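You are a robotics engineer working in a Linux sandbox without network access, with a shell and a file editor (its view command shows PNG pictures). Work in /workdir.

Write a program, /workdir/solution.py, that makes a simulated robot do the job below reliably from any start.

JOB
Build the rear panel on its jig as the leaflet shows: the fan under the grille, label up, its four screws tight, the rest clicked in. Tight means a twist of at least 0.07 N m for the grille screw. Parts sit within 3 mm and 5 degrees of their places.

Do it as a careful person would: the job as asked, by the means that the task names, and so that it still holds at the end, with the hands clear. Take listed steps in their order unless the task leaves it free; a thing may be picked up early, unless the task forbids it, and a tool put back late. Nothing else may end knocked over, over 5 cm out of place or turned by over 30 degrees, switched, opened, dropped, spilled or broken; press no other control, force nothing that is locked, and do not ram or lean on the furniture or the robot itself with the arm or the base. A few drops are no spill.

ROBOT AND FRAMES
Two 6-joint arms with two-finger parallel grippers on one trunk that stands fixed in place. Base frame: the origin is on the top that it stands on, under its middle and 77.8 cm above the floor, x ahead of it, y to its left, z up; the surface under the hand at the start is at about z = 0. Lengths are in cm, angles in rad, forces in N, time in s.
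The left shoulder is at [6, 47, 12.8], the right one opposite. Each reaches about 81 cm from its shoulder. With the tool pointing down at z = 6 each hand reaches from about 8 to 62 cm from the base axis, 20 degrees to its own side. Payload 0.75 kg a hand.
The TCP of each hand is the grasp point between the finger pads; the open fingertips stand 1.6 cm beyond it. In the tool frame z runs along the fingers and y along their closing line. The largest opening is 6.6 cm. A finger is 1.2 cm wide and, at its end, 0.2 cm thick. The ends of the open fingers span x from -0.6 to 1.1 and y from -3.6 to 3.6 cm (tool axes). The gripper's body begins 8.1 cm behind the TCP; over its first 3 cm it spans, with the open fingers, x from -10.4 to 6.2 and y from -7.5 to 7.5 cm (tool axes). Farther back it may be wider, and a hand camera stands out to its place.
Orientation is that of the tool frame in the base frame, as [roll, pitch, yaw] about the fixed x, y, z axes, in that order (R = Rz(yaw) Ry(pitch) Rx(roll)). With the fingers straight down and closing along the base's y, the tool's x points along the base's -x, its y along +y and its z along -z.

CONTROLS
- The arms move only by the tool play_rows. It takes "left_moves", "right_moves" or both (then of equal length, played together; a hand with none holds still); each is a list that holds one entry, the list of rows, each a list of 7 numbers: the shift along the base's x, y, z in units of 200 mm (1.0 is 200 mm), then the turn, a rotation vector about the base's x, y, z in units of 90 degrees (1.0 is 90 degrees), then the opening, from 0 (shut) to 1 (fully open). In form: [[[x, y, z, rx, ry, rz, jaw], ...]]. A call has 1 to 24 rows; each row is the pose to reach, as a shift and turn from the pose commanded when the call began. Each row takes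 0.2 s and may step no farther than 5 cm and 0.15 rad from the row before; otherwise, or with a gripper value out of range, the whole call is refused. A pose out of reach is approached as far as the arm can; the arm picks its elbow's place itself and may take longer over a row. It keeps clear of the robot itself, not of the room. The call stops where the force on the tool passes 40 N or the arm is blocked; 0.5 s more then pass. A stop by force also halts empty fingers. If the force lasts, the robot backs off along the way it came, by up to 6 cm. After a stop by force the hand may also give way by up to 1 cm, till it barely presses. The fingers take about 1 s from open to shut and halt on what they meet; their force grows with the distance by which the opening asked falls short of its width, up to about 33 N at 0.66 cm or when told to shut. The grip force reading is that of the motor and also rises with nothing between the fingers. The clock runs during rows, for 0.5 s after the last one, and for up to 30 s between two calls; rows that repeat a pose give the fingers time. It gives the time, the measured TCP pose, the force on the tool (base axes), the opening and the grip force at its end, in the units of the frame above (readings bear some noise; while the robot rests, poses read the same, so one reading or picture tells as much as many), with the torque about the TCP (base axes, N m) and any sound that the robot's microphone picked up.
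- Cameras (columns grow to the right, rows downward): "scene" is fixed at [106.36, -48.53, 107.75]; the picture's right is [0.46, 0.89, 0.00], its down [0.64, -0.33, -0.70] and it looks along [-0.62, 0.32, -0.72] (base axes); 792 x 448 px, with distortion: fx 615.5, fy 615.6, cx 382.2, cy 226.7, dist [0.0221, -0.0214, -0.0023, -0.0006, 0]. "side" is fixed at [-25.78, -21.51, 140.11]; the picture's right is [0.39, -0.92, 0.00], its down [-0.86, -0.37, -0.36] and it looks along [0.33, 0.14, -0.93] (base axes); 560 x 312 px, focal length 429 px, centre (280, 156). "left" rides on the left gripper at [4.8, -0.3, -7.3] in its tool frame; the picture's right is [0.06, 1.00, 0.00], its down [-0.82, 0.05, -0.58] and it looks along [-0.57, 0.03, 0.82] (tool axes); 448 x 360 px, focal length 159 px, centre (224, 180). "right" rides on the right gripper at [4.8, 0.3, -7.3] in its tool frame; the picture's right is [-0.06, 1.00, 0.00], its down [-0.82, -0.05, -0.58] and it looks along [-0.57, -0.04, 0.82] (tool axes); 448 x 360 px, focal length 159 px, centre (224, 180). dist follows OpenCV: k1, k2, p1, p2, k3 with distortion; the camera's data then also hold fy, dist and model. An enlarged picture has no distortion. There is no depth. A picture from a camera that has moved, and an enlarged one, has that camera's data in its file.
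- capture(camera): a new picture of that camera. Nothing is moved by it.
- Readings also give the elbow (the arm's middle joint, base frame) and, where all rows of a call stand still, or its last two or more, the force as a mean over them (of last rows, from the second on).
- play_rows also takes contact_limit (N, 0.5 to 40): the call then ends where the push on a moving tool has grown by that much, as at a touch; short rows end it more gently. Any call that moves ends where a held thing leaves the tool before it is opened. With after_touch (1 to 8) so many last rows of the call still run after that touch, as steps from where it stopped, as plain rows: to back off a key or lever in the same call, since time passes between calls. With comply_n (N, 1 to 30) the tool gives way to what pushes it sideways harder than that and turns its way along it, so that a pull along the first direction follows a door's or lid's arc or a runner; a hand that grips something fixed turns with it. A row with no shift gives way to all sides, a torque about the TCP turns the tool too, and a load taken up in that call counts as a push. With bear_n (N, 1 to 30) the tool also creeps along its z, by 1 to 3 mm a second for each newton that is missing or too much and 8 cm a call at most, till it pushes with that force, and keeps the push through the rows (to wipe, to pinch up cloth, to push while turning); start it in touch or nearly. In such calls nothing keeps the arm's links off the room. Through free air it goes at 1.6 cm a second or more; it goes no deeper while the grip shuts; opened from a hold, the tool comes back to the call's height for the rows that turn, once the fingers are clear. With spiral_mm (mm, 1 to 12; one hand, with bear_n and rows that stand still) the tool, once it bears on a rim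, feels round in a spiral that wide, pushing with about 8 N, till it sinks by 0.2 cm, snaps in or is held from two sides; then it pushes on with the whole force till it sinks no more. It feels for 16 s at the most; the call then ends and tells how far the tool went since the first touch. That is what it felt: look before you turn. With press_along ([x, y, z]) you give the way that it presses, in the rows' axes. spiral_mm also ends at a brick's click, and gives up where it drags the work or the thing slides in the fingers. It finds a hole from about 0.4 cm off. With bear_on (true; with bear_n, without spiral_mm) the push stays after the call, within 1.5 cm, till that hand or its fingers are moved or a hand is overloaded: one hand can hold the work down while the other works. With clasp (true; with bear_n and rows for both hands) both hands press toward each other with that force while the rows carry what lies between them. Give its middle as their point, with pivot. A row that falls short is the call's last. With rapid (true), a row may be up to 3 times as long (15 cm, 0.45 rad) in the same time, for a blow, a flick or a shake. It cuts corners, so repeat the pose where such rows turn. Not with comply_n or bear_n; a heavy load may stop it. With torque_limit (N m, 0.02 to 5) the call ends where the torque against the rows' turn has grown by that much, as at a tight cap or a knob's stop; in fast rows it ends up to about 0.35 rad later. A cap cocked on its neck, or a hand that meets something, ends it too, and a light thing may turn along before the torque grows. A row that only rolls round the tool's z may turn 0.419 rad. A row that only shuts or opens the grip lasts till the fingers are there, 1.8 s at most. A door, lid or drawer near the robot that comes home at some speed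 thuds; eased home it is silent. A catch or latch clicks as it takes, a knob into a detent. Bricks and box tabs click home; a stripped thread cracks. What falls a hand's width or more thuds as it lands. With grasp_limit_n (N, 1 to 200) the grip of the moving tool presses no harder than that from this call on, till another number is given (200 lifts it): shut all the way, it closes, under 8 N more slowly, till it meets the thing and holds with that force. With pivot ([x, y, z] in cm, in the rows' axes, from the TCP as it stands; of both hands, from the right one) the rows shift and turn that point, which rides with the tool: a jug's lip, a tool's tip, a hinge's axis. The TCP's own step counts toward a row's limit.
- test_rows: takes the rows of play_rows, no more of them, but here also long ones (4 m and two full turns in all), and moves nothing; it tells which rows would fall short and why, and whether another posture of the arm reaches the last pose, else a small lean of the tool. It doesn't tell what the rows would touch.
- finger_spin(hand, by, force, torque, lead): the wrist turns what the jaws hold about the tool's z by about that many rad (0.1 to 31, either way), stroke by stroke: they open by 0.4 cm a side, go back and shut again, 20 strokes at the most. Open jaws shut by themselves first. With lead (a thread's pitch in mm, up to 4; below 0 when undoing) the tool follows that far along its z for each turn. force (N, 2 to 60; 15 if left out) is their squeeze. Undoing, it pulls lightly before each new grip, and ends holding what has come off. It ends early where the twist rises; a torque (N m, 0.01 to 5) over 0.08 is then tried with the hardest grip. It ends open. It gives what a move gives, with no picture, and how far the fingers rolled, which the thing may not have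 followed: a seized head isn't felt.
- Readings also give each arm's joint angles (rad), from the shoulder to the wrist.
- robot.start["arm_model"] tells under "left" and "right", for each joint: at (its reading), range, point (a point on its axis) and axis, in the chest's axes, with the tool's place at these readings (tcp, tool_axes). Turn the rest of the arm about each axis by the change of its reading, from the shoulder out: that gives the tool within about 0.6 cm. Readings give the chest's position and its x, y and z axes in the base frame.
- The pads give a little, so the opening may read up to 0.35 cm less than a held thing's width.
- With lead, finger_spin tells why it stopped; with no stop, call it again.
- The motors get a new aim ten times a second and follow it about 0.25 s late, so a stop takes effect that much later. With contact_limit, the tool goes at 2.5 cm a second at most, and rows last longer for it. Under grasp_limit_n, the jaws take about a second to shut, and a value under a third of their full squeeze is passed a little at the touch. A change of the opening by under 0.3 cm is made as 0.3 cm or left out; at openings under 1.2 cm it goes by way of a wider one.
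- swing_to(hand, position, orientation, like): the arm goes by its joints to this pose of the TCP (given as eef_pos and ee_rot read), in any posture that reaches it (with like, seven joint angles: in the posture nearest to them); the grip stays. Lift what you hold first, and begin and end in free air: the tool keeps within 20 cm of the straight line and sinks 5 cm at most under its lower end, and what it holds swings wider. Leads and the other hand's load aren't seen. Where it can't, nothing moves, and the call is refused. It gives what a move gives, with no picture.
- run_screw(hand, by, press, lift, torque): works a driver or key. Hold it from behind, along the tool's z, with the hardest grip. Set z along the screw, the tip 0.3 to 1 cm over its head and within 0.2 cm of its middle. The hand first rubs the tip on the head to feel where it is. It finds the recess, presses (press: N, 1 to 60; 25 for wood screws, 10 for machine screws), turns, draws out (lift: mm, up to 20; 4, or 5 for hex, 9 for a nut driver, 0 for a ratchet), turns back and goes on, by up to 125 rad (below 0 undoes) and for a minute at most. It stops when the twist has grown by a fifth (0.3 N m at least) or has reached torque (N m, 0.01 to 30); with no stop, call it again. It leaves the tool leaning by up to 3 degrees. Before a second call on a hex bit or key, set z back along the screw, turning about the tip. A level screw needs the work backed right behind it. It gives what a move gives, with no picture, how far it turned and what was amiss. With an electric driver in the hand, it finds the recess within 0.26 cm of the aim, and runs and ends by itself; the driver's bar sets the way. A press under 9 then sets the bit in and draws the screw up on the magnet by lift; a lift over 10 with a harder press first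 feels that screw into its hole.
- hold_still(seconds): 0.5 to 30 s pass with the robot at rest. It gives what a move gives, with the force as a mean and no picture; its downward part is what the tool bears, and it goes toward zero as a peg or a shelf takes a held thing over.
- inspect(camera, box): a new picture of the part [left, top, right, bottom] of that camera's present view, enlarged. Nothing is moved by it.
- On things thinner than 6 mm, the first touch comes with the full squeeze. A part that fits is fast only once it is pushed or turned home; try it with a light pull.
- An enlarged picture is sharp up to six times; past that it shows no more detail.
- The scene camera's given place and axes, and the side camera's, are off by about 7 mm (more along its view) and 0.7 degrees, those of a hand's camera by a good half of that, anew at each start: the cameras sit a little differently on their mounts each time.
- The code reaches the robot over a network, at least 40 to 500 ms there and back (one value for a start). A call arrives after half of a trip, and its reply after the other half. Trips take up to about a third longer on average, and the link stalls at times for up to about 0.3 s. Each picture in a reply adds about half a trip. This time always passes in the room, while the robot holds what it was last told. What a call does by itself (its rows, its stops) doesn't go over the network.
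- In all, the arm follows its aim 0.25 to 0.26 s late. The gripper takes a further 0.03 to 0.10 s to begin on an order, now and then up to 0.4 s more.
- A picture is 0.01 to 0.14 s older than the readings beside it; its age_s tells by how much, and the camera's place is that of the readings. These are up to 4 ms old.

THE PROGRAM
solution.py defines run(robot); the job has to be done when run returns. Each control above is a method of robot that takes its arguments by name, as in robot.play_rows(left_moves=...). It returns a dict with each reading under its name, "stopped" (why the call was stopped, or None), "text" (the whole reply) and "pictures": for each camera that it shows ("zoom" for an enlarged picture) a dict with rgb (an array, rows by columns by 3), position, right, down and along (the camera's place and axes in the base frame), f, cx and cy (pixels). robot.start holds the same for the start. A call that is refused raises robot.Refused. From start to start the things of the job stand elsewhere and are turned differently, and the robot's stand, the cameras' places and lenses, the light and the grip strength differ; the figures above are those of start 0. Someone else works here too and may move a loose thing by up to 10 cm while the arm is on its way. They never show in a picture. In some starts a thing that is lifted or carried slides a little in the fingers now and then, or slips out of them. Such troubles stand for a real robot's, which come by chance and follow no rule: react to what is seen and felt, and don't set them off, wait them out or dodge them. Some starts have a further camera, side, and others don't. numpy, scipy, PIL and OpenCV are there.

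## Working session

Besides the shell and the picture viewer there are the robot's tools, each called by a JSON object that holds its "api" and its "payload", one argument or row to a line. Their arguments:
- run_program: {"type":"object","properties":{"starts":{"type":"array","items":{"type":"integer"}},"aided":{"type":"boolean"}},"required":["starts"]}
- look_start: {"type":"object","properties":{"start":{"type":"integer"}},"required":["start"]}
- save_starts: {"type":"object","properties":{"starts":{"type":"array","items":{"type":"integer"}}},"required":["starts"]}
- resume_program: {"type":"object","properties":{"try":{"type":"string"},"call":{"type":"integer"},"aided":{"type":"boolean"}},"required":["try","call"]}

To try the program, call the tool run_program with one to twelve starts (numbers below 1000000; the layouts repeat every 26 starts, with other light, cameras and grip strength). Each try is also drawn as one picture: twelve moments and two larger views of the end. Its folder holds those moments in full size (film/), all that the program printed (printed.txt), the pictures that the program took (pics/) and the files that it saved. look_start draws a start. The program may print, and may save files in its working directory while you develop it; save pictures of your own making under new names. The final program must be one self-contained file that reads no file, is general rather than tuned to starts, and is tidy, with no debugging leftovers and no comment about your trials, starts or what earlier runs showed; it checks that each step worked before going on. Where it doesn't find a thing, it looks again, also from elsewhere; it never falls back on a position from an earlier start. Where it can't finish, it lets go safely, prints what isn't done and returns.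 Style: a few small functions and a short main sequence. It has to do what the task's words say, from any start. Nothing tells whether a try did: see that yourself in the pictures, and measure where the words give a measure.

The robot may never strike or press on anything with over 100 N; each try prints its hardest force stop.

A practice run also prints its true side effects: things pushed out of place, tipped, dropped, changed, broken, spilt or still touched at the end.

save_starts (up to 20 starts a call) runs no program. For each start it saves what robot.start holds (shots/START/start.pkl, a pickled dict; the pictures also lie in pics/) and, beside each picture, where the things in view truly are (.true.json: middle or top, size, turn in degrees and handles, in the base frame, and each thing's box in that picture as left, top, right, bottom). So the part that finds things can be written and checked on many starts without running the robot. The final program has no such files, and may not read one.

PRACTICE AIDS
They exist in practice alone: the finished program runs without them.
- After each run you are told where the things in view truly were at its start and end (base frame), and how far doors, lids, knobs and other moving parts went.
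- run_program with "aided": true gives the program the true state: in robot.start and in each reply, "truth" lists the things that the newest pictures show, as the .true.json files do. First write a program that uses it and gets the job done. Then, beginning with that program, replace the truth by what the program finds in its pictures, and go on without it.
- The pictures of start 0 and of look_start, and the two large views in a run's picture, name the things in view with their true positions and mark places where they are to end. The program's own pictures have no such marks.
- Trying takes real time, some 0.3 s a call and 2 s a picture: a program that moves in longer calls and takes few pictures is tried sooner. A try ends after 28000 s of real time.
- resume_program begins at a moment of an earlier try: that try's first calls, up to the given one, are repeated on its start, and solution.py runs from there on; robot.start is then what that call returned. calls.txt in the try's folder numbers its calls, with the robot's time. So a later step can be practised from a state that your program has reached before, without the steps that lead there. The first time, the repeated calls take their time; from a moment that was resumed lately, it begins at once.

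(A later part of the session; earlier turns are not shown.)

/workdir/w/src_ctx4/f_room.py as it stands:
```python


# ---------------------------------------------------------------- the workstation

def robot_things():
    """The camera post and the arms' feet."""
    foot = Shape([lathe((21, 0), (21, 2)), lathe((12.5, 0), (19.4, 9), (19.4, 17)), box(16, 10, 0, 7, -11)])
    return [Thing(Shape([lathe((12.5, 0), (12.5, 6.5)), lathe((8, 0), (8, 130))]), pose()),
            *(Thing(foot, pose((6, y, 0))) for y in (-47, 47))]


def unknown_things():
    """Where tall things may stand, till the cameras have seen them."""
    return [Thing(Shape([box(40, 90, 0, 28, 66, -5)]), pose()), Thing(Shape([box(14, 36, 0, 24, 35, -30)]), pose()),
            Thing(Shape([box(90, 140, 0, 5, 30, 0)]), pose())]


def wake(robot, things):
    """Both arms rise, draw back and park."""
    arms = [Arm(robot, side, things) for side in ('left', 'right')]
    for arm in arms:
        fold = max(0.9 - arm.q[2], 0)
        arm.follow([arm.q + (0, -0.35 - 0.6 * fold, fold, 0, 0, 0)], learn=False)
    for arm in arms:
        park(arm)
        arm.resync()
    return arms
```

```bash
cd /workdir && cat src/a_geom.py src/b_vision.py src/c_models.py
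```

```text
"""Builds the rear panel on its jig with two arms and their hand cameras.

Lengths are in cm, angles in rad unless a name says degrees, poses are 4 x 4 matrices.
"""
from itertools import compress, product

import cv2
import numpy as np
from scipy.optimize import least_squares
from scipy.spatial import ConvexHull
from scipy.spatial.transform import Rotation

# ---------------------------------------------------------------- geometry

X, Y, Z = np.eye(3)
DOWN = np.diag([-1.0, 1.0, -1.0, 1.0])
norm, inv = np.linalg.norm, np.linalg.inv


class Trouble(Exception):
    """A step did not work out."""


class Lost(Trouble):
    """A part is not where it was taken to be."""

    def __init__(self, part):
        super().__init__('the %s is not where it was' % part.kind.name)
        self.part = part


def pose(place=(0, 0, 0), turn=(0, 0, 0)):
    T = np.eye(4)
    T[:3, :3], T[:3, 3] = cv2.Rodrigues(np.array(turn, float))[0], place
    return T


def spin(axis, degrees):
    return pose(turn=np.radians(degrees) * axis)


def apply(T, points):
    return np.asarray(points, float) @ T[:3, :3].T + T[:3, 3]


def nudge(T, step):
    """T shifted by step[:3] and turned about its own origin by step[3:], in the outer axes."""
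    out = pose(turn=step[3:]) @ T
    out[:3, 3] = T[:3, 3] + step[:3]
    return out


def between(A, B):
    """The step that nudges A onto B."""
    return np.r_[B[:3, 3] - A[:3, 3], Rotation.from_matrix(B[:3, :3] @ A[:3, :3].T).as_rotvec()]


def raised(T, height):
    return pose(height * Z) @ T


def heading(vector):
    return np.degrees(np.arctan2(vector[1], vector[0]))


def turns(axis, angles):
    """Rotation matrices about the y (1) or z (2) axis."""
    R = np.zeros(np.shape(angles) + (3, 3))
    i, j = (axis + 1) % 3, (axis + 2) % 3
    R[..., axis, axis] = 1
    R[..., i, i] = R[..., j, j] = np.cos(angles)
    R[..., j, i] = np.sin(angles)
    R[..., i, j] = -np.sin(angles)
    return R


# ---------------------------------------------------------------- kinematics

UPPER_ARM, FOREARM, HAND = np.array([6.0, 0, 30]), 30.0, 20.0
JOINT_LOW = np.array([-1.5, -1.75, 0.45, -3.0, 0.25, -3.0])
JOINT_HIGH = np.array([2.1, 1.19, 3.05, 3.0, 2.16, 3.0])


def shoulder(sign):
    return np.array([6.0, -47 * sign, 12.8])


def forward(q, sign):
    """Tool poses, elbows and wrists for joint angles (..., 6); sign is 1 right, -1 left."""
    upper = turns(2, sign * q[..., 0]) @ turns(1, q[..., 1])
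    fore = upper @ turns(1, q[..., 2])
    T = np.zeros(q.shape[:-1] + (4, 4))
    T[..., :3, :3] = fore @ turns(2, sign * q[..., 3]) @ turns(1, q[..., 4]) @ turns(2, sign * q[..., 5])
    elbow = shoulder(sign) + upper @ UPPER_ARM
    wrist = elbow + FOREARM * fore[..., 2]
    T[..., :3, 3], T[..., 3, 3] = wrist + HAND * T[..., :3, 2], 1
    return T, elbow, wrist


def inverse(T, sign):
    """Elbow-up joint angles for tool poses (..., 4, 4)."""
    x, y, z = np.moveaxis(T[..., :3, 3] - HAND * T[..., :3, 2] - shoulder(sign), -1, 0)
    upper, crook = norm(UPPER_ARM), np.arctan2(UPPER_ARM[0], UPPER_ARM[2])
    bend = np.arccos(np.clip((x * x + y * y + z * z - upper ** 2 - FOREARM ** 2) / (2 * upper * FOREARM), -1, 1))
    pan = np.arctan2(y, x)
    lift = np.arctan2(np.hypot(x, y), z) - np.arctan2(FOREARM * np.sin(bend), upper + FOREARM * np.cos(bend))
    W = np.swapaxes(turns(2, pan) @ turns(1, lift + bend), -1, -2) @ T[..., :3, :3]
    return np.stack([sign * pan, lift - crook, bend + crook, sign * np.arctan2(W[..., 1, 2], W[..., 0, 2]),
                     np.arccos(np.clip(W[..., 2, 2], -1, 1)), sign * np.arctan2(W[..., 2, 1], -W[..., 2, 0])], -1)


# ---------------------------------------------------------------- shapes and pictures

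def rect(length, width, z, x=0, y=0):
    return np.array([[x + a * length / 2, y + b * width / 2, z] for a, b in ((-1, -1), (1, -1), (1, 1), (-1, 1))])


def ring(diameter, z, x=0, y=0, corners=20):
    a = np.arange(corners) * 2 * np.pi / corners + 0.01
    return np.c_[x + diameter / 2 * np.cos(a), y + diameter / 2 * np.sin(a), np.full(corners, z)]


def box(length, width, low, high, x=0, y=0):
    return np.vstack([rect(length, width, low, x, y), rect(length, width, high, x, y)])


def rounded(length, width, radius, low, high):
    return np.vstack([box(length - 2 * radius * (1 - np.cos(a)), width - 2 * radius * (1 - np.sin(a)), low, high)
                      for a in np.radians([0, 30, 60, 90])])


def plug(length, width, low, high, chamfer):
    return np.vstack([rect(length - 2 * chamfer, width - 2 * chamfer, low), box(length, width, low + chamfer, high)])


def lathe(*rings):
    return np.vstack([ring(diameter, z) for diameter, z in rings])


class Shape:
    """Convex solids, marks (anticlockwise outlines on upward faces), and sheets with holes.

    A sheet is a box with the outlines of the holes through it; it hides nothing.
    """

    def __init__(self, solids, marks=(), sheet=None, holes=()):
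        self.solids = list(solids) + ([] if sheet is None else [sheet])
        self.points, self.opaque = np.vstack(self.solids), len(solids)
        self.faces, edges = [], []
        for solid in self.solids:
            hull = ConvexHull(solid)
            self.faces.append(np.unique(hull.equations.round(5), axis=0))
            for (i, corner), j in np.ndenumerate(hull.neighbors):
                a, b = hull.equations[[i, j], :3]
                if j > i and a @ b < 0.9999:
                    edges.append((*solid[np.delete(hull.simplices[i], corner)], a, b, a @ b < 0.8))
        rims = [(mark, Z, True) for mark in marks] + [(hole, Z, False) for hole in holes]
        rims += [(hole * (1, 1, 0), -Z, False) for hole in holes]
        for rim, face, sharp in rims:
            for a, b in zip(rim, np.roll(rim, -1, 0)):
                edges.append((a, b, face, np.cross(Z, b - a), sharp))
        self.starts, self.ends, *self.sides, self.sharp = map(np.array, zip(*edges))
        self.middle = (self.points.min(0) + self.points.max(0)) / 2
        self.radius = norm(self.points - self.middle, axis=1).max()

    def distance(self, points):
        return np.min([(points @ faces[:, :3].T + faces[:, 3]).max(-1) for faces in self.faces], 0)

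    def hides(self, eye, points, margin=-0.01):
        hidden = np.zeros(len(points), bool)
        for faces in self.faces[:self.opaque]:
            a, b = points @ faces[:, :3].T + faces[:, 3] - margin, faces[:, :3] @ eye + faces[:, 3] - margin
            cut = a / (a - b + 1e-12)
            enter, leave = np.where((a > 0) & (b <= 0), cut, 0), np.where((a <= 0) & (b > 0), cut, 1)
            hidden |= (enter.max(1) < leave.min(1)) & ~((a > 0) & (b > 0)).any(1)
        return hidden

    def visible_edges(self, view, T, spacing=4):
        """Points every few pixels along the outlines and creases in view, and their directions."""
        eye = apply(inv(T), view.T[:3, 3])
        start, run = self.starts, self.ends - self.starts
        sight = eye - start - run / 2
        facing = ((np.array(self.sides) * sight).sum(-1) > 0).sum(0)
        count = norm(np.cross(run, sight), axis=1) / (sight ** 2).sum(1) * view.f / spacing
        count = np.minimum(count, 600) * ((facing == 1) | (facing == 2) & self.sharp)
        ends = np.r_[0, np.cumsum(count)]
        marks = np.arange(0.5, ends[-1])
        edge = np.searchsorted(ends, marks) - 1
        points = start[edge] + run[edge] * ((marks - ends[edge]) / count[edge])[:, None]
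        keep = np.flatnonzero(view.sees(apply(T, points)))
        keep = keep[~self.hides(eye, points[keep])]
        return points[keep], run[edge[keep]]


class View:
    """A picture, its camera's pose, and the (shape, pose) pairs that block its sight."""

    def __init__(self, picture, T, blockers=()):
        self.rgb, self.f, self.T, self.blockers = picture['rgb'], picture['f'], T, list(blockers)
        self.centre = np.array([picture['cx'], picture['cy']]) - 0.5
        self.smooth, self.edges = cv2.GaussianBlur(self.rgb.astype(np.float32), (0, 0), 0.8), None

    def project(self, points):
        local = apply(inv(self.T), points)
        return local[..., :2] / np.maximum(local[..., 2:], 1e-3) * self.f + self.centre

    def on_level(self, pixels, z):
        rays = np.insert((np.asarray(pixels, float) - self.centre) / self.f, 2, 1, -1) @ self.T[:3, :3].T
        return self.T[:3, 3] + rays * (z - self.T[2, 3]) / np.minimum(rays[..., 2:], -1e-3)

    def sees(self, points):
        pixels = self.project(points)
        seen = (pixels > 3).all(1) & (pixels < np.array(self.rgb.shape[1::-1]) - 4).all(1)
        for shape, T in self.blockers:
            seen[seen] = ~shape.hides(apply(inv(T), self.T[:3, 3]), apply(inv(T), points[seen]), 0.07)
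        return seen

    def silhouette(self, solids, T):
        mask = np.zeros(self.rgb.shape[:2], np.uint8)
        for solid in solids:
            corners = np.clip(self.project(apply(T, solid)), -1e4, 1e4) * 16
            cv2.fillConvexPoly(mask, cv2.convexHull(corners.astype(np.int32)), 1, shift=4)
        return mask

    def foreign(self):
        """The pixels that show neither the green bench nor the blue plate of the jig."""
        red, green, blue = np.moveaxis(self.smooth, -1, 0)
        tint, light = (green - red) / (green + red + 20), np.maximum(green, blue)
        ground = tint > max(np.percentile(tint, 85), 0.18) - 0.095
        return ~ground | (light < 0.35 * np.median(np.r_[light[ground], 0]))

    def colours(self, pixels):
        u, v = np.moveaxis(pixels.astype(np.float32), -1, 0)
        return cv2.remap(self.smooth, u, v, cv2.INTER_CUBIC, borderMode=cv2.BORDER_REPLICATE)

    def edginess(self, pixels, along):
        """How clearly an edge runs near each pixel in the direction given for it, from 0 to 1."""
        if self.edges is None:
            down, right = np.gradient(self.smooth, axis=(0, 1))
            slopes = [norm(down * np.cos(a) - right * np.sin(a), axis=2) for a in np.arange(8) * np.pi / 8]
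            clear = np.clip((2 * np.array(slopes) - np.roll(slopes, 4, 0) - 3) / 10, 0, 1)
            self.edges = np.array([cv2.GaussianBlur(cv2.dilate(e, np.ones((3, 3))), (0, 0), 2) for e in clear])
        u, v = np.moveaxis(np.clip(pixels, 0, np.array(self.rgb.shape[1::-1]) - 1).round().astype(int), -1, 0)
        return self.edges[(np.arctan2(along[:, 1], along[:, 0]) * 8 / np.pi).round().astype(int) % 8, v, u]

    def find_edges(self, points, directions, reach):
        """Looks across each model edge for the picture's edge: its pixel, normal and weight."""
        pixels = self.project(points)
        along = self.project(points + 1e-3 * directions) - pixels
        along /= norm(along, axis=1)[:, None] + 1e-12
        across = along[:, ::-1] * (1, -1)
        steps = np.arange(-reach - 1.5, reach + 1.6, 0.5)
        lines = pixels[:, None] + steps[:, None] * across[:, None]
        profile = sum(self.colours(lines + side * along[:, None]) for side in (-1.3, 0, 1.3)) / 3
        slope = norm(profile[:, 2:] - profile[:, :-2], axis=2)
        left, mid, right, steps = slope[:, :-2], slope[:, 1:-1], slope[:, 2:], steps[2:-2]
        merit = ((mid > left) & (mid >= right)) * np.sqrt(mid) * np.exp(-0.7 * (steps / reach) ** 2)
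        best = np.arange(len(points)), merit.argmax(1)
        weight = np.clip((mid[best] - 3) / 10, 0, 1) * (merit[best] > 0)
        peak = 0.25 * (left - right)[best] / np.minimum((left - 2 * mid + right)[best], -1e-6)
        return pixels + (steps[best[1]] + np.clip(peak, -0.5, 0.5))[:, None] * across, across, weight

    def slopes(self, points, across, origin):
        """How far the points move across their edges, in pixels, for a nudge about origin."""
        local = apply(inv(self.T), points)
        pull = np.c_[across, -(across * local[:, :2]).sum(1) / local[:, 2]] * self.f / local[:, 2:]
        pull = pull @ self.T[:3, :3].T
        return np.c_[pull, np.cross(points - origin, pull)]


class Fit:
    """The pose of a shape, refined till its edges lie on those in the view.

    spread is how far the guess may be off, as a nudge of the frame axes. share is the part of the
    shape's edges that was found, and weight the information that the view holds on the pose.
    """

    def __init__(self, view, shape, guess, spread, reaches, axes=None, start=None):
        prior = inv(nudges(guess, spread, axes))
        prior, self.share, self.weight = prior.T @ prior, 0.0, np.zeros((6, 6))
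        self.T = guess if start is None else start
        for reach in reaches:
            points, directions = shape.visible_edges(view, self.T)
            if not len(points):
                break
            pixels, across, found = view.find_edges(apply(self.T, points), directions @ self.T[:3, :3].T, reach)
            for _ in range(3):
                miss = ((pixels - view.project(apply(self.T, points))) * across).sum(1)
                slopes = view.slopes(apply(self.T, points), across, self.T[:3, 3])
                weighted = slopes.T * found / (1 + (3 * miss / reach) ** 2) / 4
                self.weight, self.share = weighted @ slopes, np.mean(found * (abs(miss) < 1.5))
                pull = weighted @ miss - prior @ between(guess, self.T)
                self.T = nudge(self.T, np.linalg.solve(self.weight + prior, pull))


def nudges(T, spread, axes):
    """As columns, the nudges of T that come of nudging the frame axes by each part of the spread."""
    axes = pose(T[:3, 3]) if axes is None else axes
    R = axes[:3, :3]
    return np.block([[R, np.cross(R.T, T[:3, 3] - axes[:3, 3]).T], [0 * R, R]]) * spread


def seek(view, shape, guess, spread, axes=None):
    """The best fit from the likeliest of many poses scattered round the guess."""
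    points, directions = shape.visible_edges(view, guess, 7)
    steps = np.random.default_rng(0).normal(size=(1500, 6)) @ nudges(guess, spread, axes).T
    if len(points):
        points, directions = apply(guess, points), directions @ guess[:3, :3].T
        moved = points + steps[:, None, :3] + np.cross(steps[:, None, 3:], points - guess[:3, 3])
        along = view.project(points + 1e-3 * directions) - view.project(points)
        steps = steps[np.argsort(-view.edginess(view.project(moved), along).mean(1))]
    starts = [guess] + [nudge(guess, step) for step in steps[:4]]
    return max((Fit(view, shape, guess, spread, (7, 5, 3, 3), axes, start) for start in starts), key=lambda fit: fit.share)


# ---------------------------------------------------------------- the things of the job

TIP = np.array([0.35, 0, 1.64])                      # middle of the fingertips' end, in the tool frame
OPEN = 6.6
FAN_X, PANEL_LEVEL, SHEET = -8, 3.5, 0.2
SCREW_HOLES = [(FAN_X + a, b) for a, b in ((-2.5, -2.5), (2.5, 2.5), (-2.5, 2.5), (2.5, -2.5))]
SLOT_XS = 8.9 + 2.032 * np.arange(4)


def corner_guides(x, half_x, half_y, leg_x, leg_y, straight, top, chamfer):
    profile = (0, 1), (0.5, 1), (0, straight), (chamfer, top), (0.5, top)
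    for a, b in product((-1, 1), repeat=2):
        yield np.array([(x + a * (half_x + t), b * (half_y + s), z) for t, z in profile for s in (-leg_y, 0.5)])
        yield np.array([(x + a * (half_x + s), b * (half_y + t), z) for t, z in profile for s in (-leg_x, 0)])


def finger_section(opening, back):
    """The corners of one finger, so far behind its end."""
    return np.array([(x, opening / 2 + y, TIP[2] - back) for x in (-0.14 - 0.363 * back, 0.85 + 0.197 * back)
                     for y in (0.1 * back, min(0.155 + 0.465 * back, 2.9))])


def fingers(opening, *backs):
    finger = np.vstack([finger_section(opening, back) for back in backs])
    return Shape([finger, finger * (1, -1, 1)])


def blank(length, width, plug_length, plug_width, rib_length, rib_width):
    return Shape([plug(plug_length, plug_width, 0, 0.58, 0.12), box(length, width, 0.58, 0.69),
                  box(rib_length, rib_width, 0.69, 1.7)])


def paddle(*profile):
    return np.array([(x, y, z) for x, top in profile for y in (-0.55, 0.55) for z in (1.6, top)])


JIG = Shape([box(36.4, 12.8, 0, 1),
             *(box(1.4, 1.2, 1, PANEL_LEVEL, x, y) for x in (-15.8, -3, 7, 15.8) for y in (-4.4, 4.4)),
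             *corner_guides(FAN_X, 3.03, 3.03, 1.6, 1.1, 1.8, 2.2, 0.25),
             *corner_guides(0, 16.53, 5.03, 1.8, 1.3, 3.9, 4.4, 0.35)])
PANEL = Shape([box(33, 0.15, 0, 1.6, 0, y) for y in (-4.925, 4.925)], sheet=box(33, 9.7, 0, SHEET), holes=[
    rect(1.96, 1.34, SHEET, -14, 2.1), rect(2.75, 2, SHEET, -14, -2), rect(10, 3, SHEET, 2.2, -2.1),
    *(ring(0.55, SHEET, x, y) for x, y in SCREW_HOLES), *(ring(1.62, SHEET, x, 2.4) for x in (0, 4.4)),
    *(rect(1.15, 7.05, SHEET, x) for x in SLOT_XS)])
FAN = Shape([rounded(6, 6, 0.3, 0, 0.35), rounded(6, 6, 0.3, 2.15, 2.5), lathe((5.95, 0.35), (5.95, 2.15)),
             *(lathe((0.8, 0.35), (0.8, 2.15)) + (x - FAN_X, y, 0) for x, y in SCREW_HOLES)],
            [rect(1.82, 1.82, 2.52), ring(5.68, 2.5, corners=32), *(ring(0.41, 2.5, x - FAN_X, y) for x, y in SCREW_HOLES)])
SCREW = Shape([lathe((0.3, 0), (0.5, 0.12), (0.5, 0.85)), lathe((0.9, 0.85), (0.9, 1.19), (0.55, 1.4))])
ROCKER = Shape([plug(1.9, 1.28, 0, 1.3, 0.15), box(2.19, 1.55, 1.3, 1.6),
                paddle((-0.85, 1.8), (0, 1.89)), paddle((0, 1.89), (0.85, 2.15))])
INLET = Shape([plug(2.7, 1.95, 0, 1.8, 0.18), rounded(3.1, 2.4, 0.2, 1.8, 2.5)],
              [np.c_[[-1.2, 1.2, 1.2, 0.7, -0.7, -1.2], [-0.8, -0.8, 0.3, 0.8, 0.8, 0.3], [2.5] * 6]])
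GROMMET = Shape([lathe((1.3, 0), (1.59, 0.19), (1.59, 0.7)), lathe((2.3, 0.7), (2.3, 1.3), (2.02, 1.42))])
PORT_BLANK = blank(10.6, 3.6, 9.94, 2.93, 4.4, 0.56)
SLOT_BLANK = blank(7.82, 1.71, 6.98, 1.09, 3.6, 0.47)
JIG_FITTINGS = [*JIG.solids[1:], box(8.2, 1, 1, 1.05, 0, -5.7), *(box(1, 1, 1, 1.2, x, y) for x in (-17.4, 17.4) for y in (-5.6, 5.6))]
LEAFLET = Shape([np.vstack([rect(42.5, 19, 0), rect(42.5, 4, 26.5, 0, 7.5)])])
DRIVER_STAND = Shape([box(20, 8, 0, 6), *(lathe((4.6, 6), (4.6, top)) + x * X for x, top in ((-4.35, 19), (4.35, 23.5)))])
SCREW_REST = Shape([box(11, 3, 0, 1.2)])
```

```bash
cd /workdir && cat src/d_arm.py src/e_calib.py src/f_room.py
```

```text
# ---------------------------------------------------------------- the room and the arms

USUAL_LAG = np.array([[-2, -32, -11, -3, -4, -3], [2, -2, 1, 3, 4, 3]]) / 1000   # of joints going down, going up
BERTH = 2.5                                          # the clearance kept on the way, where there is room
CHANCE = np.random.default_rng(0)


class Thing:
    """Something to keep clear of. In pictures it hides what its cover does."""

    def __init__(self, shape, T, cover=None):
        self.shape, self.T, self.cover = shape, T, shape.solids if cover is None else cover


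def clearance(spheres, things):
    """The least gap between each set of spheres (..., n, 4) and the bench or the things."""
    centres, radii = spheres[..., :3], spheres[..., 3]
    gaps = centres[..., 2] - radii
    for thing in things:
        local = apply(inv(thing.T), centres)
        low, high = thing.shape.points.min(0), thing.shape.points.max(0)
        near = np.maximum(low - local, local - high).max(-1) - radii < np.minimum(gaps, BERTH + 0.5)
        gaps[near] = np.minimum(gaps[near], thing.shape.distance(local[near]) - radii[near])
    return gaps.min(-1)


def hand_spheres(opening, spare):
    """Spheres that cover the hand, its bulky parts with some room to spare."""
    sections = [finger_section(opening, back) for back in (0, 0.35, 0.8, 1.4, 2.2, 3.2)]
    finger = np.vstack([*sections, *((s[:2] + s[2:]) / 2 for s in sections)])
    side = np.vstack([np.c_[finger, np.zeros(len(finger))],
                      *((x, opening / 2 + 1.6, z, 1.5 + spare / 2) for x in (-1.3, 1) for z in (-3.6, -6.2)),
                      *((x, y, z, radius + spare) for x, y, z, radius in (
                          (0, 5.2, -10.3, 3), (0, 2, -10.3, 3), (-7.6, 1.3, -11.5, 3), (4.8, 0.3, -8, 1.6)))])
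    return np.vstack([side, side * (1, -1, 1, 1), (0, 0, -15, 3.5 + spare), (0, 0, -20, 4 + spare)])


class Arm:
    """One arm. Poses given to it are true ones; it allows for its calibration and its joints' friction."""

    def __init__(self, robot, side, things):
        self.robot, self.side, self.sign, self.things = robot, side, 1 if side == 'right' else -1, things
        self.errors = np.zeros(14)                   # joint zeros, sag of shoulder and elbow, camera mount
        self.lag, self.jaw, self.other, self.parked = USUAL_LAG, OPEN, None, True
        self.load = self.held = self.pinch = None    # the part in the hand, its pose in the tool, its width
        self.read(robot.start)
        self.aim = forward(self.q, self.sign)[0]
        self.mount = inv(self.aim) @ camera_pose(robot.start['pictures'][side])

    def read(self, reply):
        turn = Rotation.from_euler('xyz', reply[self.side + '_ee_rot']).as_rotvec()
        self.q = inverse(pose(reply[self.side + '_eef_pos'], turn), self.sign)
        self.opening, self.said = reply[self.side + '_gripper_width'], reply['text']

    def bend(self, q, errors):
        fore = np.sin(q[..., 1] + q[..., 2])
        loads = np.stack([np.sin(q[..., 1] + 0.2) + 0.7 * fore - 1, fore - 0.8], -1)
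        return errors[:6] + (loads * errors[6:8]) @ np.eye(6)[1:3]

    def tool(self, q=None, errors=None):
        q, errors = self.q if q is None else q, self.errors if errors is None else errors
        return forward(q + self.bend(q, errors), self.sign)[0]

    def camera(self, q, errors):
        return self.tool(q, errors) @ nudge(self.mount, errors[8:])

    def joints(self, T):
        q = inverse(T, self.sign)
        return q - self.bend(q, self.errors)

    def gaps(self, q, opening, spare, skip=()):
        """The clearance of hand, forearm and load in each posture; -1 where it is out of reach."""
        outward = 6 * np.cos(q[..., 1]) + 30 * np.sin(q[..., 1]) + FOREARM * np.sin(q[..., 1] + q[..., 2])
        reachable = ((q > JOINT_LOW) & (q < JOINT_HIGH)).all(-1) & (outward > 5)
        gaps, q = np.full(reachable.shape, -1.0), q[reachable]
        T, elbow, wrist = forward(q + self.bend(q, self.errors), self.sign)
        hand = hand_spheres(opening, spare)
        if self.load and self.load not in skip:
            hand = np.vstack([hand, np.insert(apply(self.held, self.load.kind.skin), 3, 0, 1)])
        centres = [hand[:, :3] @ T[:, :3, :3].transpose(0, 2, 1) + T[:, None, :3, 3],
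                   wrist[:, None] + np.linspace(0.2, 1, 5)[:, None] * (elbow - wrist)[:, None]]
        radii = np.r_[hand[:, 3], [3.5 + spare] * 5]
        spheres = np.insert(np.concatenate(centres, 1), 3, radii, 2)
        gaps[reachable] = clearance(spheres, [t for t in self.things if t is not self.load and t not in skip])
        return gaps

    def steps(self, path, pace=1.0):
        """The path through these postures, cut into rows."""
        rows = []
        for a, b in zip(path, path[1:]):
            poses = forward(np.linspace(a, b, 9), self.sign)[0]
            size = max(max(norm(d[:3]) / 3.8, norm(d[3:]) / 0.11) for d in map(between, poses, poses[1:]))
            rows += list(np.linspace(a, b, 2 + int(8 * size / pace))[1:])
        return np.array(rows)

    def play(self, aims, **options):
        """Sends joint aims as rows. False where the arm did not go as told."""
        for first in range(0, len(aims), 24):
            poses = forward(np.array(aims[first:first + 24]), self.sign)[0]
            rows = [[*(between(self.aim, T) / np.repeat([20, np.pi / 2], 3)).tolist(), self.jaw / OPEN] for T in poses]
            reply = self.robot.play_rows(**{self.side + '_moves': [rows]}, **options)
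            self.read(reply)
            now = forward(self.q, self.sign)[0]
            astray = norm(between(poses[-1], now) * np.repeat([1, 25], 3)) > 9
            halted = reply['stopped'] or astray or 'out of reach' in self.said or 'bear_n' in options
            self.aim = now if halted else poses[-1]
            if self.load:
                self.load.T = self.tool() @ self.held
                if self.opening < 0.5 * self.pinch:
                    part, self.load = self.load, None
                    raise Lost(part)
            if halted:
                return False
        return True

    def resync(self):
        """In free air: makes the robot's commanded pose the one that is reckoned with here."""
        orientation = Rotation.from_matrix(self.aim[:3, :3]).as_euler('xyz').tolist()
        try:
            self.read(self.robot.swing_to(hand=self.side, position=self.aim[:3, 3].tolist(), orientation=orientation))
        except self.robot.Refused:
            self.aim = forward(self.q, self.sign)[0]

    def follow(self, path, pace=1.0, learn=True, **options):
        """Goes through the postures, each joint led by its lag, and learns the lags from where it ends."""
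        rows = self.steps([self.q, *path], pace)
        moves = np.diff(rows, axis=0, prepend=[self.q])
        ways = np.sign(moves) * (abs(moves) > 3e-4)
        aims = rows + self.lag.mean(0) + ways * np.diff(self.lag, axis=0) / 2
        first = inverse(self.aim, self.sign)
        aims = self.steps([first, (first + aims[0]) / 2, *aims, aims[-1]], 1.25)
        far = abs(rows[-1] - self.q).max() > 0.15
        done = self.play(aims, **options)
        if done and learn:
            used = np.array([ways[-1] < 0, ways[-1] > 0])
            change = np.clip(rows[-1] - self.q, -0.015, 0.015) * (0.45 * used + (0.3 if far else 0.15) * used[::-1])
            self.lag = USUAL_LAG + np.clip(self.lag + change - USUAL_LAG, -0.025, 0.025)
        return done

    def slide(self, T, pace=0.5, **options):
        """Moves the tool in a straight line."""
        now = self.tool()
        step = between(now, T)
        shares = np.linspace(0, 1, 2 + int(norm(step[:3]) / 1.8))[1:]
        return self.follow(self.joints(np.array([nudge(now, step * share) for share in shares])), pace, **options)

    def settle(self, T, tolerance=0.05, point=TIP, height=1.0):
        """Corrects till that point of the tool is where T has it, stirring as few joints as will do.

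        height is how much a miss upward or downward counts.
        """
        weights = np.array([1, 1, height, 6, 6, 6])
        for _ in range(10):
            now, *stirred = self.tool(self.q + 1e-3 * np.eye(7, 6, -1)) @ pose(point)
            miss = between(now, T @ pose(point)) * weights
            if norm(miss[:3]) < tolerance and norm(miss[3:]) < 0.08:
                break
            if norm(miss) > 0.5:
                self.slide(T)
                continue
            slopes = 1e3 * np.array([between(now, other) * weights for other in stirred]).T
            choices = [slopes * used for used in product((0, 1), repeat=6) if any(used)]
            best = min(choices, key=lambda J: norm(J @ np.linalg.pinv(J) @ miss - miss) ** 2 + norm(0.0012 * J) ** 2)
            self.follow([self.q + np.linalg.pinv(best) @ miss])
        if norm(miss) > 0.5:
            raise Trouble('the %s hand does not get to its place' % self.side)

    def dipped(self, q, depth):
        """The posture in which the shoulder alone has lowered the tool by depth."""
        return q + depth / norm((self.tool(q)[:3, 3] - shoulder(self.sign))[:2]) * np.eye(6)[1]

    def route(self, goal):
        """Postures by which the arm gets to goal, keeping clear of everything."""
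        ends = np.clip([self.q, goal], JOINT_LOW + 1e-3, JOINT_HIGH - 1e-3)
        tools, room = self.tool(ends), self.gaps(ends, self.jaw, 0.5) - 0.3

        def clear(a, b):
            rows = self.steps([a, b], 0.5)
            away = norm(self.tool(rows)[:, None, :3, 3] - tools[:, :3, 3], axis=2)
            return (self.gaps(rows, self.jaw, 0.5) > np.minimum((room + 0.15 * away).min(1), BERTH)).all()

        vias = [ends[1], *(self.joints(raised(T, height)) for height in (5, 10, 16) for T in tools)]
        vias += list(np.tile(ends, (200, 1)) + CHANCE.normal((0, -0.25, 0, 0, 0, 0), (0.3, 0.3, 0.4, 0.4, 0.4, 0.9), (400, 6)))
        trees = [[ends[0]]], [[goal]]
        for via in vias:
            paths = [min(tree, key=lambda path: norm(path[-1] - via)) for tree in trees]
            free = [clear(path[-1], via) for path in paths]
            if all(free):
                return shortened([*paths[0], via, *paths[1][::-1]], clear)[1:]
            for tree, path in compress(zip(trees, paths), free):
                tree.append([*path, via])
        raise Trouble('no clear way for the %s arm' % self.side)

    def travel(self, T):
        if not self.other.parked:
            park(self.other)
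        self.parked = False
        for _ in range(3):
            if self.follow(self.route(self.joints(T)), 0.7 if self.load else 1.0):
                return
        raise Trouble('the %s arm cannot get there' % self.side)

    def grip(self, opening, **options):
        self.jaw = min(opening, OPEN)
        self.play([self.q + self.lag.mean(0)] * 3, **options)

    def look(self, point=None, size=None):
        """A view from the hand camera; with a point, enlarged to show so many cm round it."""
        if point is None:
            picture = self.robot.capture(camera=self.side)['pictures'][self.side]
        else:
            local = apply(inv(self.camera(self.q, self.errors)), point)
            half = np.array([224, 180]) * np.clip(size / 2 * 159 / 180 / local[2], 1 / 6, 1)
            middle = np.clip(local[:2] / local[2] * 159 + (224, 180), half, (448, 360) - half)
            frame = np.r_[middle - half, middle + half].round().astype(int).tolist()
            picture = self.robot.inspect(camera=self.side, box=frame)['pictures']['zoom']
        return View(picture, self.camera(self.q, self.errors), [(fingers(self.opening, 0, 5.9, 9), self.tool())])


def shortened(path, clear):
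    """The path without the postures that it can do without."""
    if len(path) < 3:
        return path
    last = next((i for i in range(len(path) - 1, 1, -1) if clear(path[0], path[i])), 1)
    return [path[0], *shortened(path[last:], clear)]


def camera_pose(picture):
    axes = np.array([picture['right'], picture['down'], picture['along']]).T
    return pose(picture['position'], Rotation.from_matrix(axes).as_rotvec())


def sight(point, bearing, slant, distance):
    """The tool pose from which the camera sees a point just clear of the fingertips.

    The line of sight has that bearing and slants so many degrees from the vertical.
    """
    line = pose(point) @ spin(Z, bearing) @ spin(Y, -slant) @ pose(distance * Z)
    return line @ spin(Y, 15) @ DOWN @ pose((-4.8, 0, 7.3))


def view_from(arm, poses, point=None, size=None, costs=0):
    """Looks at a point from the handiest of these poses; None if none is free."""
    q = arm.joints(np.array(poses))
    costs = np.where(arm.gaps(q, OPEN, 0.5) > 1.5, costs + 0.3 * abs(q - arm.q).max(1), np.inf)
    for best in np.argsort(costs)[:3]:
        try:
            if np.isfinite(costs[best]):
                arm.travel(poses[best])
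                return arm.look(point, size)
        except Trouble:
            continue
    return None


def park(arm):
    arm.jaw = arm.jaw if arm.load else OPEN
    arm.travel(pose((28, -47 * arm.sign, 31)) @ DOWN)
    arm.resync()
    arm.parked = True


# ---------------------------------------------------------------- calibration on the jig

ERROR_SPREAD = np.r_[[0.04] * 6, 0.008, 0.008, [0.3] * 3, [0.008] * 3]
LOOSE = np.array([3, 3, 3, 0.1, 0.1, 0.1])


def level(T, z):
    """T laid flat at height z."""
    return pose((*T[:2, 3], z)) @ spin(Z, heading(T[:3, 0]))


def all_pixels(view):
    return np.moveaxis(np.indices(view.rgb.shape[:2])[::-1], 0, -1)


def largest_patch(mask):
    _, labels, stats, _ = cv2.connectedComponentsWithStats(mask.astype(np.uint8))
    return labels == 1 + np.argmax(np.r_[stats[1:, cv2.CC_STAT_AREA], 0])


def rectangle_poses(points):
    """Both poses that lay the x axis along a cloud of points on the bench."""
    middle, (length, width), angle = cv2.minAreaRect(points[:, :2].astype(np.float32))
    return [pose((*middle, 0)) @ spin(Z, angle + 90 * (length < width) + flip) for flip in (0, 180)]


def jig_guesses(view):
    red, green, blue = np.moveaxis(view.smooth, -1, 0)
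    ground = view.on_level(all_pixels(view), 1)
    mask = (blue - red > 0.42 * blue) & (blue > green + 8) & (abs(ground[..., :2] - (24, 0)) < (18, 36)).all(-1)
    plate = largest_patch(cv2.erode(mask.astype(np.uint8), np.ones((3, 3))))
    poses = rectangle_poses(ground[plate]) if plate.sum() > 500 else []
    return [T @ pose(shift * X) for T in poses for shift in (-2.5, 0, 2.5)]


def note(arm, view, fit, blur, of_jig):
    """One sighting of the jig or the fingers, with the matrix that weighs its misfit."""
    spread = inv(fit.weight + 1e-6 * np.eye(6)) + np.diag(blur * np.repeat([1, 0.05], 3)) ** 2
    return arm, arm.q, view.T, fit.T, np.linalg.cholesky(inv(spread)).T, of_jig


def solve_errors(arms, jig, notes):
    """The arms' errors and the jig's pose that explain all sightings best."""
    flat = level(jig.T, 0)

    def misfit(x):
        errors, T = dict(zip(arms, x[3:].reshape(2, -1))), nudge(flat, np.r_[x[:2], 0, 0, 0, x[2]])
        rows = [weigh @ between(seen, camera @ inv(arm.camera(q, errors[arm])) @ (T if of_jig else arm.tool(q, errors[arm])))
                for arm, q, camera, seen, weigh, of_jig in notes]
        return np.r_[np.concatenate(rows), x[3:] / np.tile(ERROR_SPREAD, 2)]

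    x = least_squares(misfit, np.r_[0, 0, 0, arms[0].errors, arms[1].errors], loss='soft_l1', f_scale=2, x_scale='jac').x
    jig.T, arms[0].errors, arms[1].errors = nudge(flat, np.r_[x[:2], 0, 0, 0, x[2]]), x[3:17], x[17:]


def sight_jig(view, jig):
    """The jig in this view: near where it is expected, else wherever it is blue."""
    best = None
    for guess in ([] if jig.T is None else [jig.T]) + jig_guesses(view):
        fit = Fit(view, JIG, guess, LOOSE, (14, 10, 7, 5, 4, 3, 2))
        best = fit if fit.share > (best.share if best else 0.66) else best
        if best and guess is jig.T:
            break
    return best


def varied_views(arm, jig, count):
    """Free poses that look at the jig, as unlike each other as may be, in a short round."""
    poses = np.array([sight(jig.T[:3, 3] + (0, along, 1), bearing, slant, distance) for along, bearing, slant, distance
                      in product((-9, -3, 3, 9), range(0, 360, 15), (5, 25, 45), (18, 24))])
    poses = poses[arm.gaps(arm.joints(poses), OPEN, 0.5) > 2]
    q, chosen, tour = arm.joints(poses) * (3, 3, 2, 2, 2, 1), [0], [arm.q * (3, 3, 2, 2, 2, 1)]
    while len(chosen) < min(count, len(q)):
        chosen.append(norm(q[:, None] - q[chosen], axis=2).min(1).argmax())
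    while chosen and len(q):
        nearest = chosen.pop(norm(q[chosen] - tour[-1], axis=1).argmin())
        tour.append(q[nearest])
        yield poses[nearest]


def calibrate(arms, things):
    """Finds the jig, and from views of it where hands and cameras truly are."""
    jig, notes = Thing(JIG, None, JIG_FITTINGS), []

    def take(arm, poses):
        view = view_from(arm, poses)
        fit = view and sight_jig(view, jig)
        if fit:
            notes.append(note(arm, view, fit, 0.02, True))
            jig.T = fit.T if jig.T is None else jig.T
            solve_errors(arms, jig, notes)
        return bool(fit)

    for arm in arms:
        starts = [sight((x, -y * arm.sign, 1), 0, 15, 31) for x, y in ((23, 10), (20, 4), (27, 14), (17, 14))]
        if not any(take(arm, [T]) for T in starts) or sum(take(arm, [T]) for T in varied_views(arm, jig, 10)) < 5:
            raise Trouble('the %s camera does not find the jig' % arm.side)
        notes += finger_notes(arm)
        solve_errors(arms, jig, notes)
        park(arm)
    things.append(jig)
    return jig


def finger_notes(arm):
    notes = []
    for opening in (2.5, OPEN):
        arm.grip(opening)
        view = arm.look(apply(arm.tool(), TIP - Z), opening + 1.5)
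        view.blockers = [(fingers(arm.opening, 3.3, 5.9), arm.tool())]
        fit = Fit(view, fingers(arm.opening, 0, 3.5), arm.tool(), [0.2] * 3 + [0.01] * 3, (12, 8, 5, 3, 2))
        if fit.share > 0.4:
            notes.append(note(arm, view, fit, 0.03, False))
    return notes


# ---------------------------------------------------------------- the workstation

def robot_things():
    """The post between the arms, and their feet with the room that the robot keeps round them."""
    post = Shape([lathe((11, 0), (11, 6.5), (7, 8)), lathe((7, 0), (7, 11)), lathe((4.6, 0), (4.6, 130))])
    foot = [lathe((22.8, 0), (22.8, 1.5)), lathe((13, 0), (13, 8)), lathe((9, 0), (9, 20)), box(16, 10, 0, 7, -11)]
    room = Shape([lathe((22.6, 0), (22.6, 7)), lathe((16, 0), (16, 20)), foot[3]])
    return [Thing(post, pose()), *(Thing(room, pose((6, y, 0)), foot) for y in (-47, 47))]


def unknown_things():
    """Where things may stand, till the cameras have seen them."""
    return [Thing(Shape([solid]), pose(), []) for solid in
            (box(40, 90, 0, 28, 66, -5), box(14, 36, 0, 24, 35, -30), box(90, 140, 0, 4, 30, 0))]


def wake(arms):
    """Both arms rise, draw back and park."""
    for arm, other in zip(arms, arms[::-1]):
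        arm.other, fold = other, max(0.9 - arm.q[2], 0)
        arm.follow([arm.q + (0, -0.35 - 0.6 * fold, fold, 0, 0, 0)], learn=False)
    for arm in arms:
        park(arm)
```

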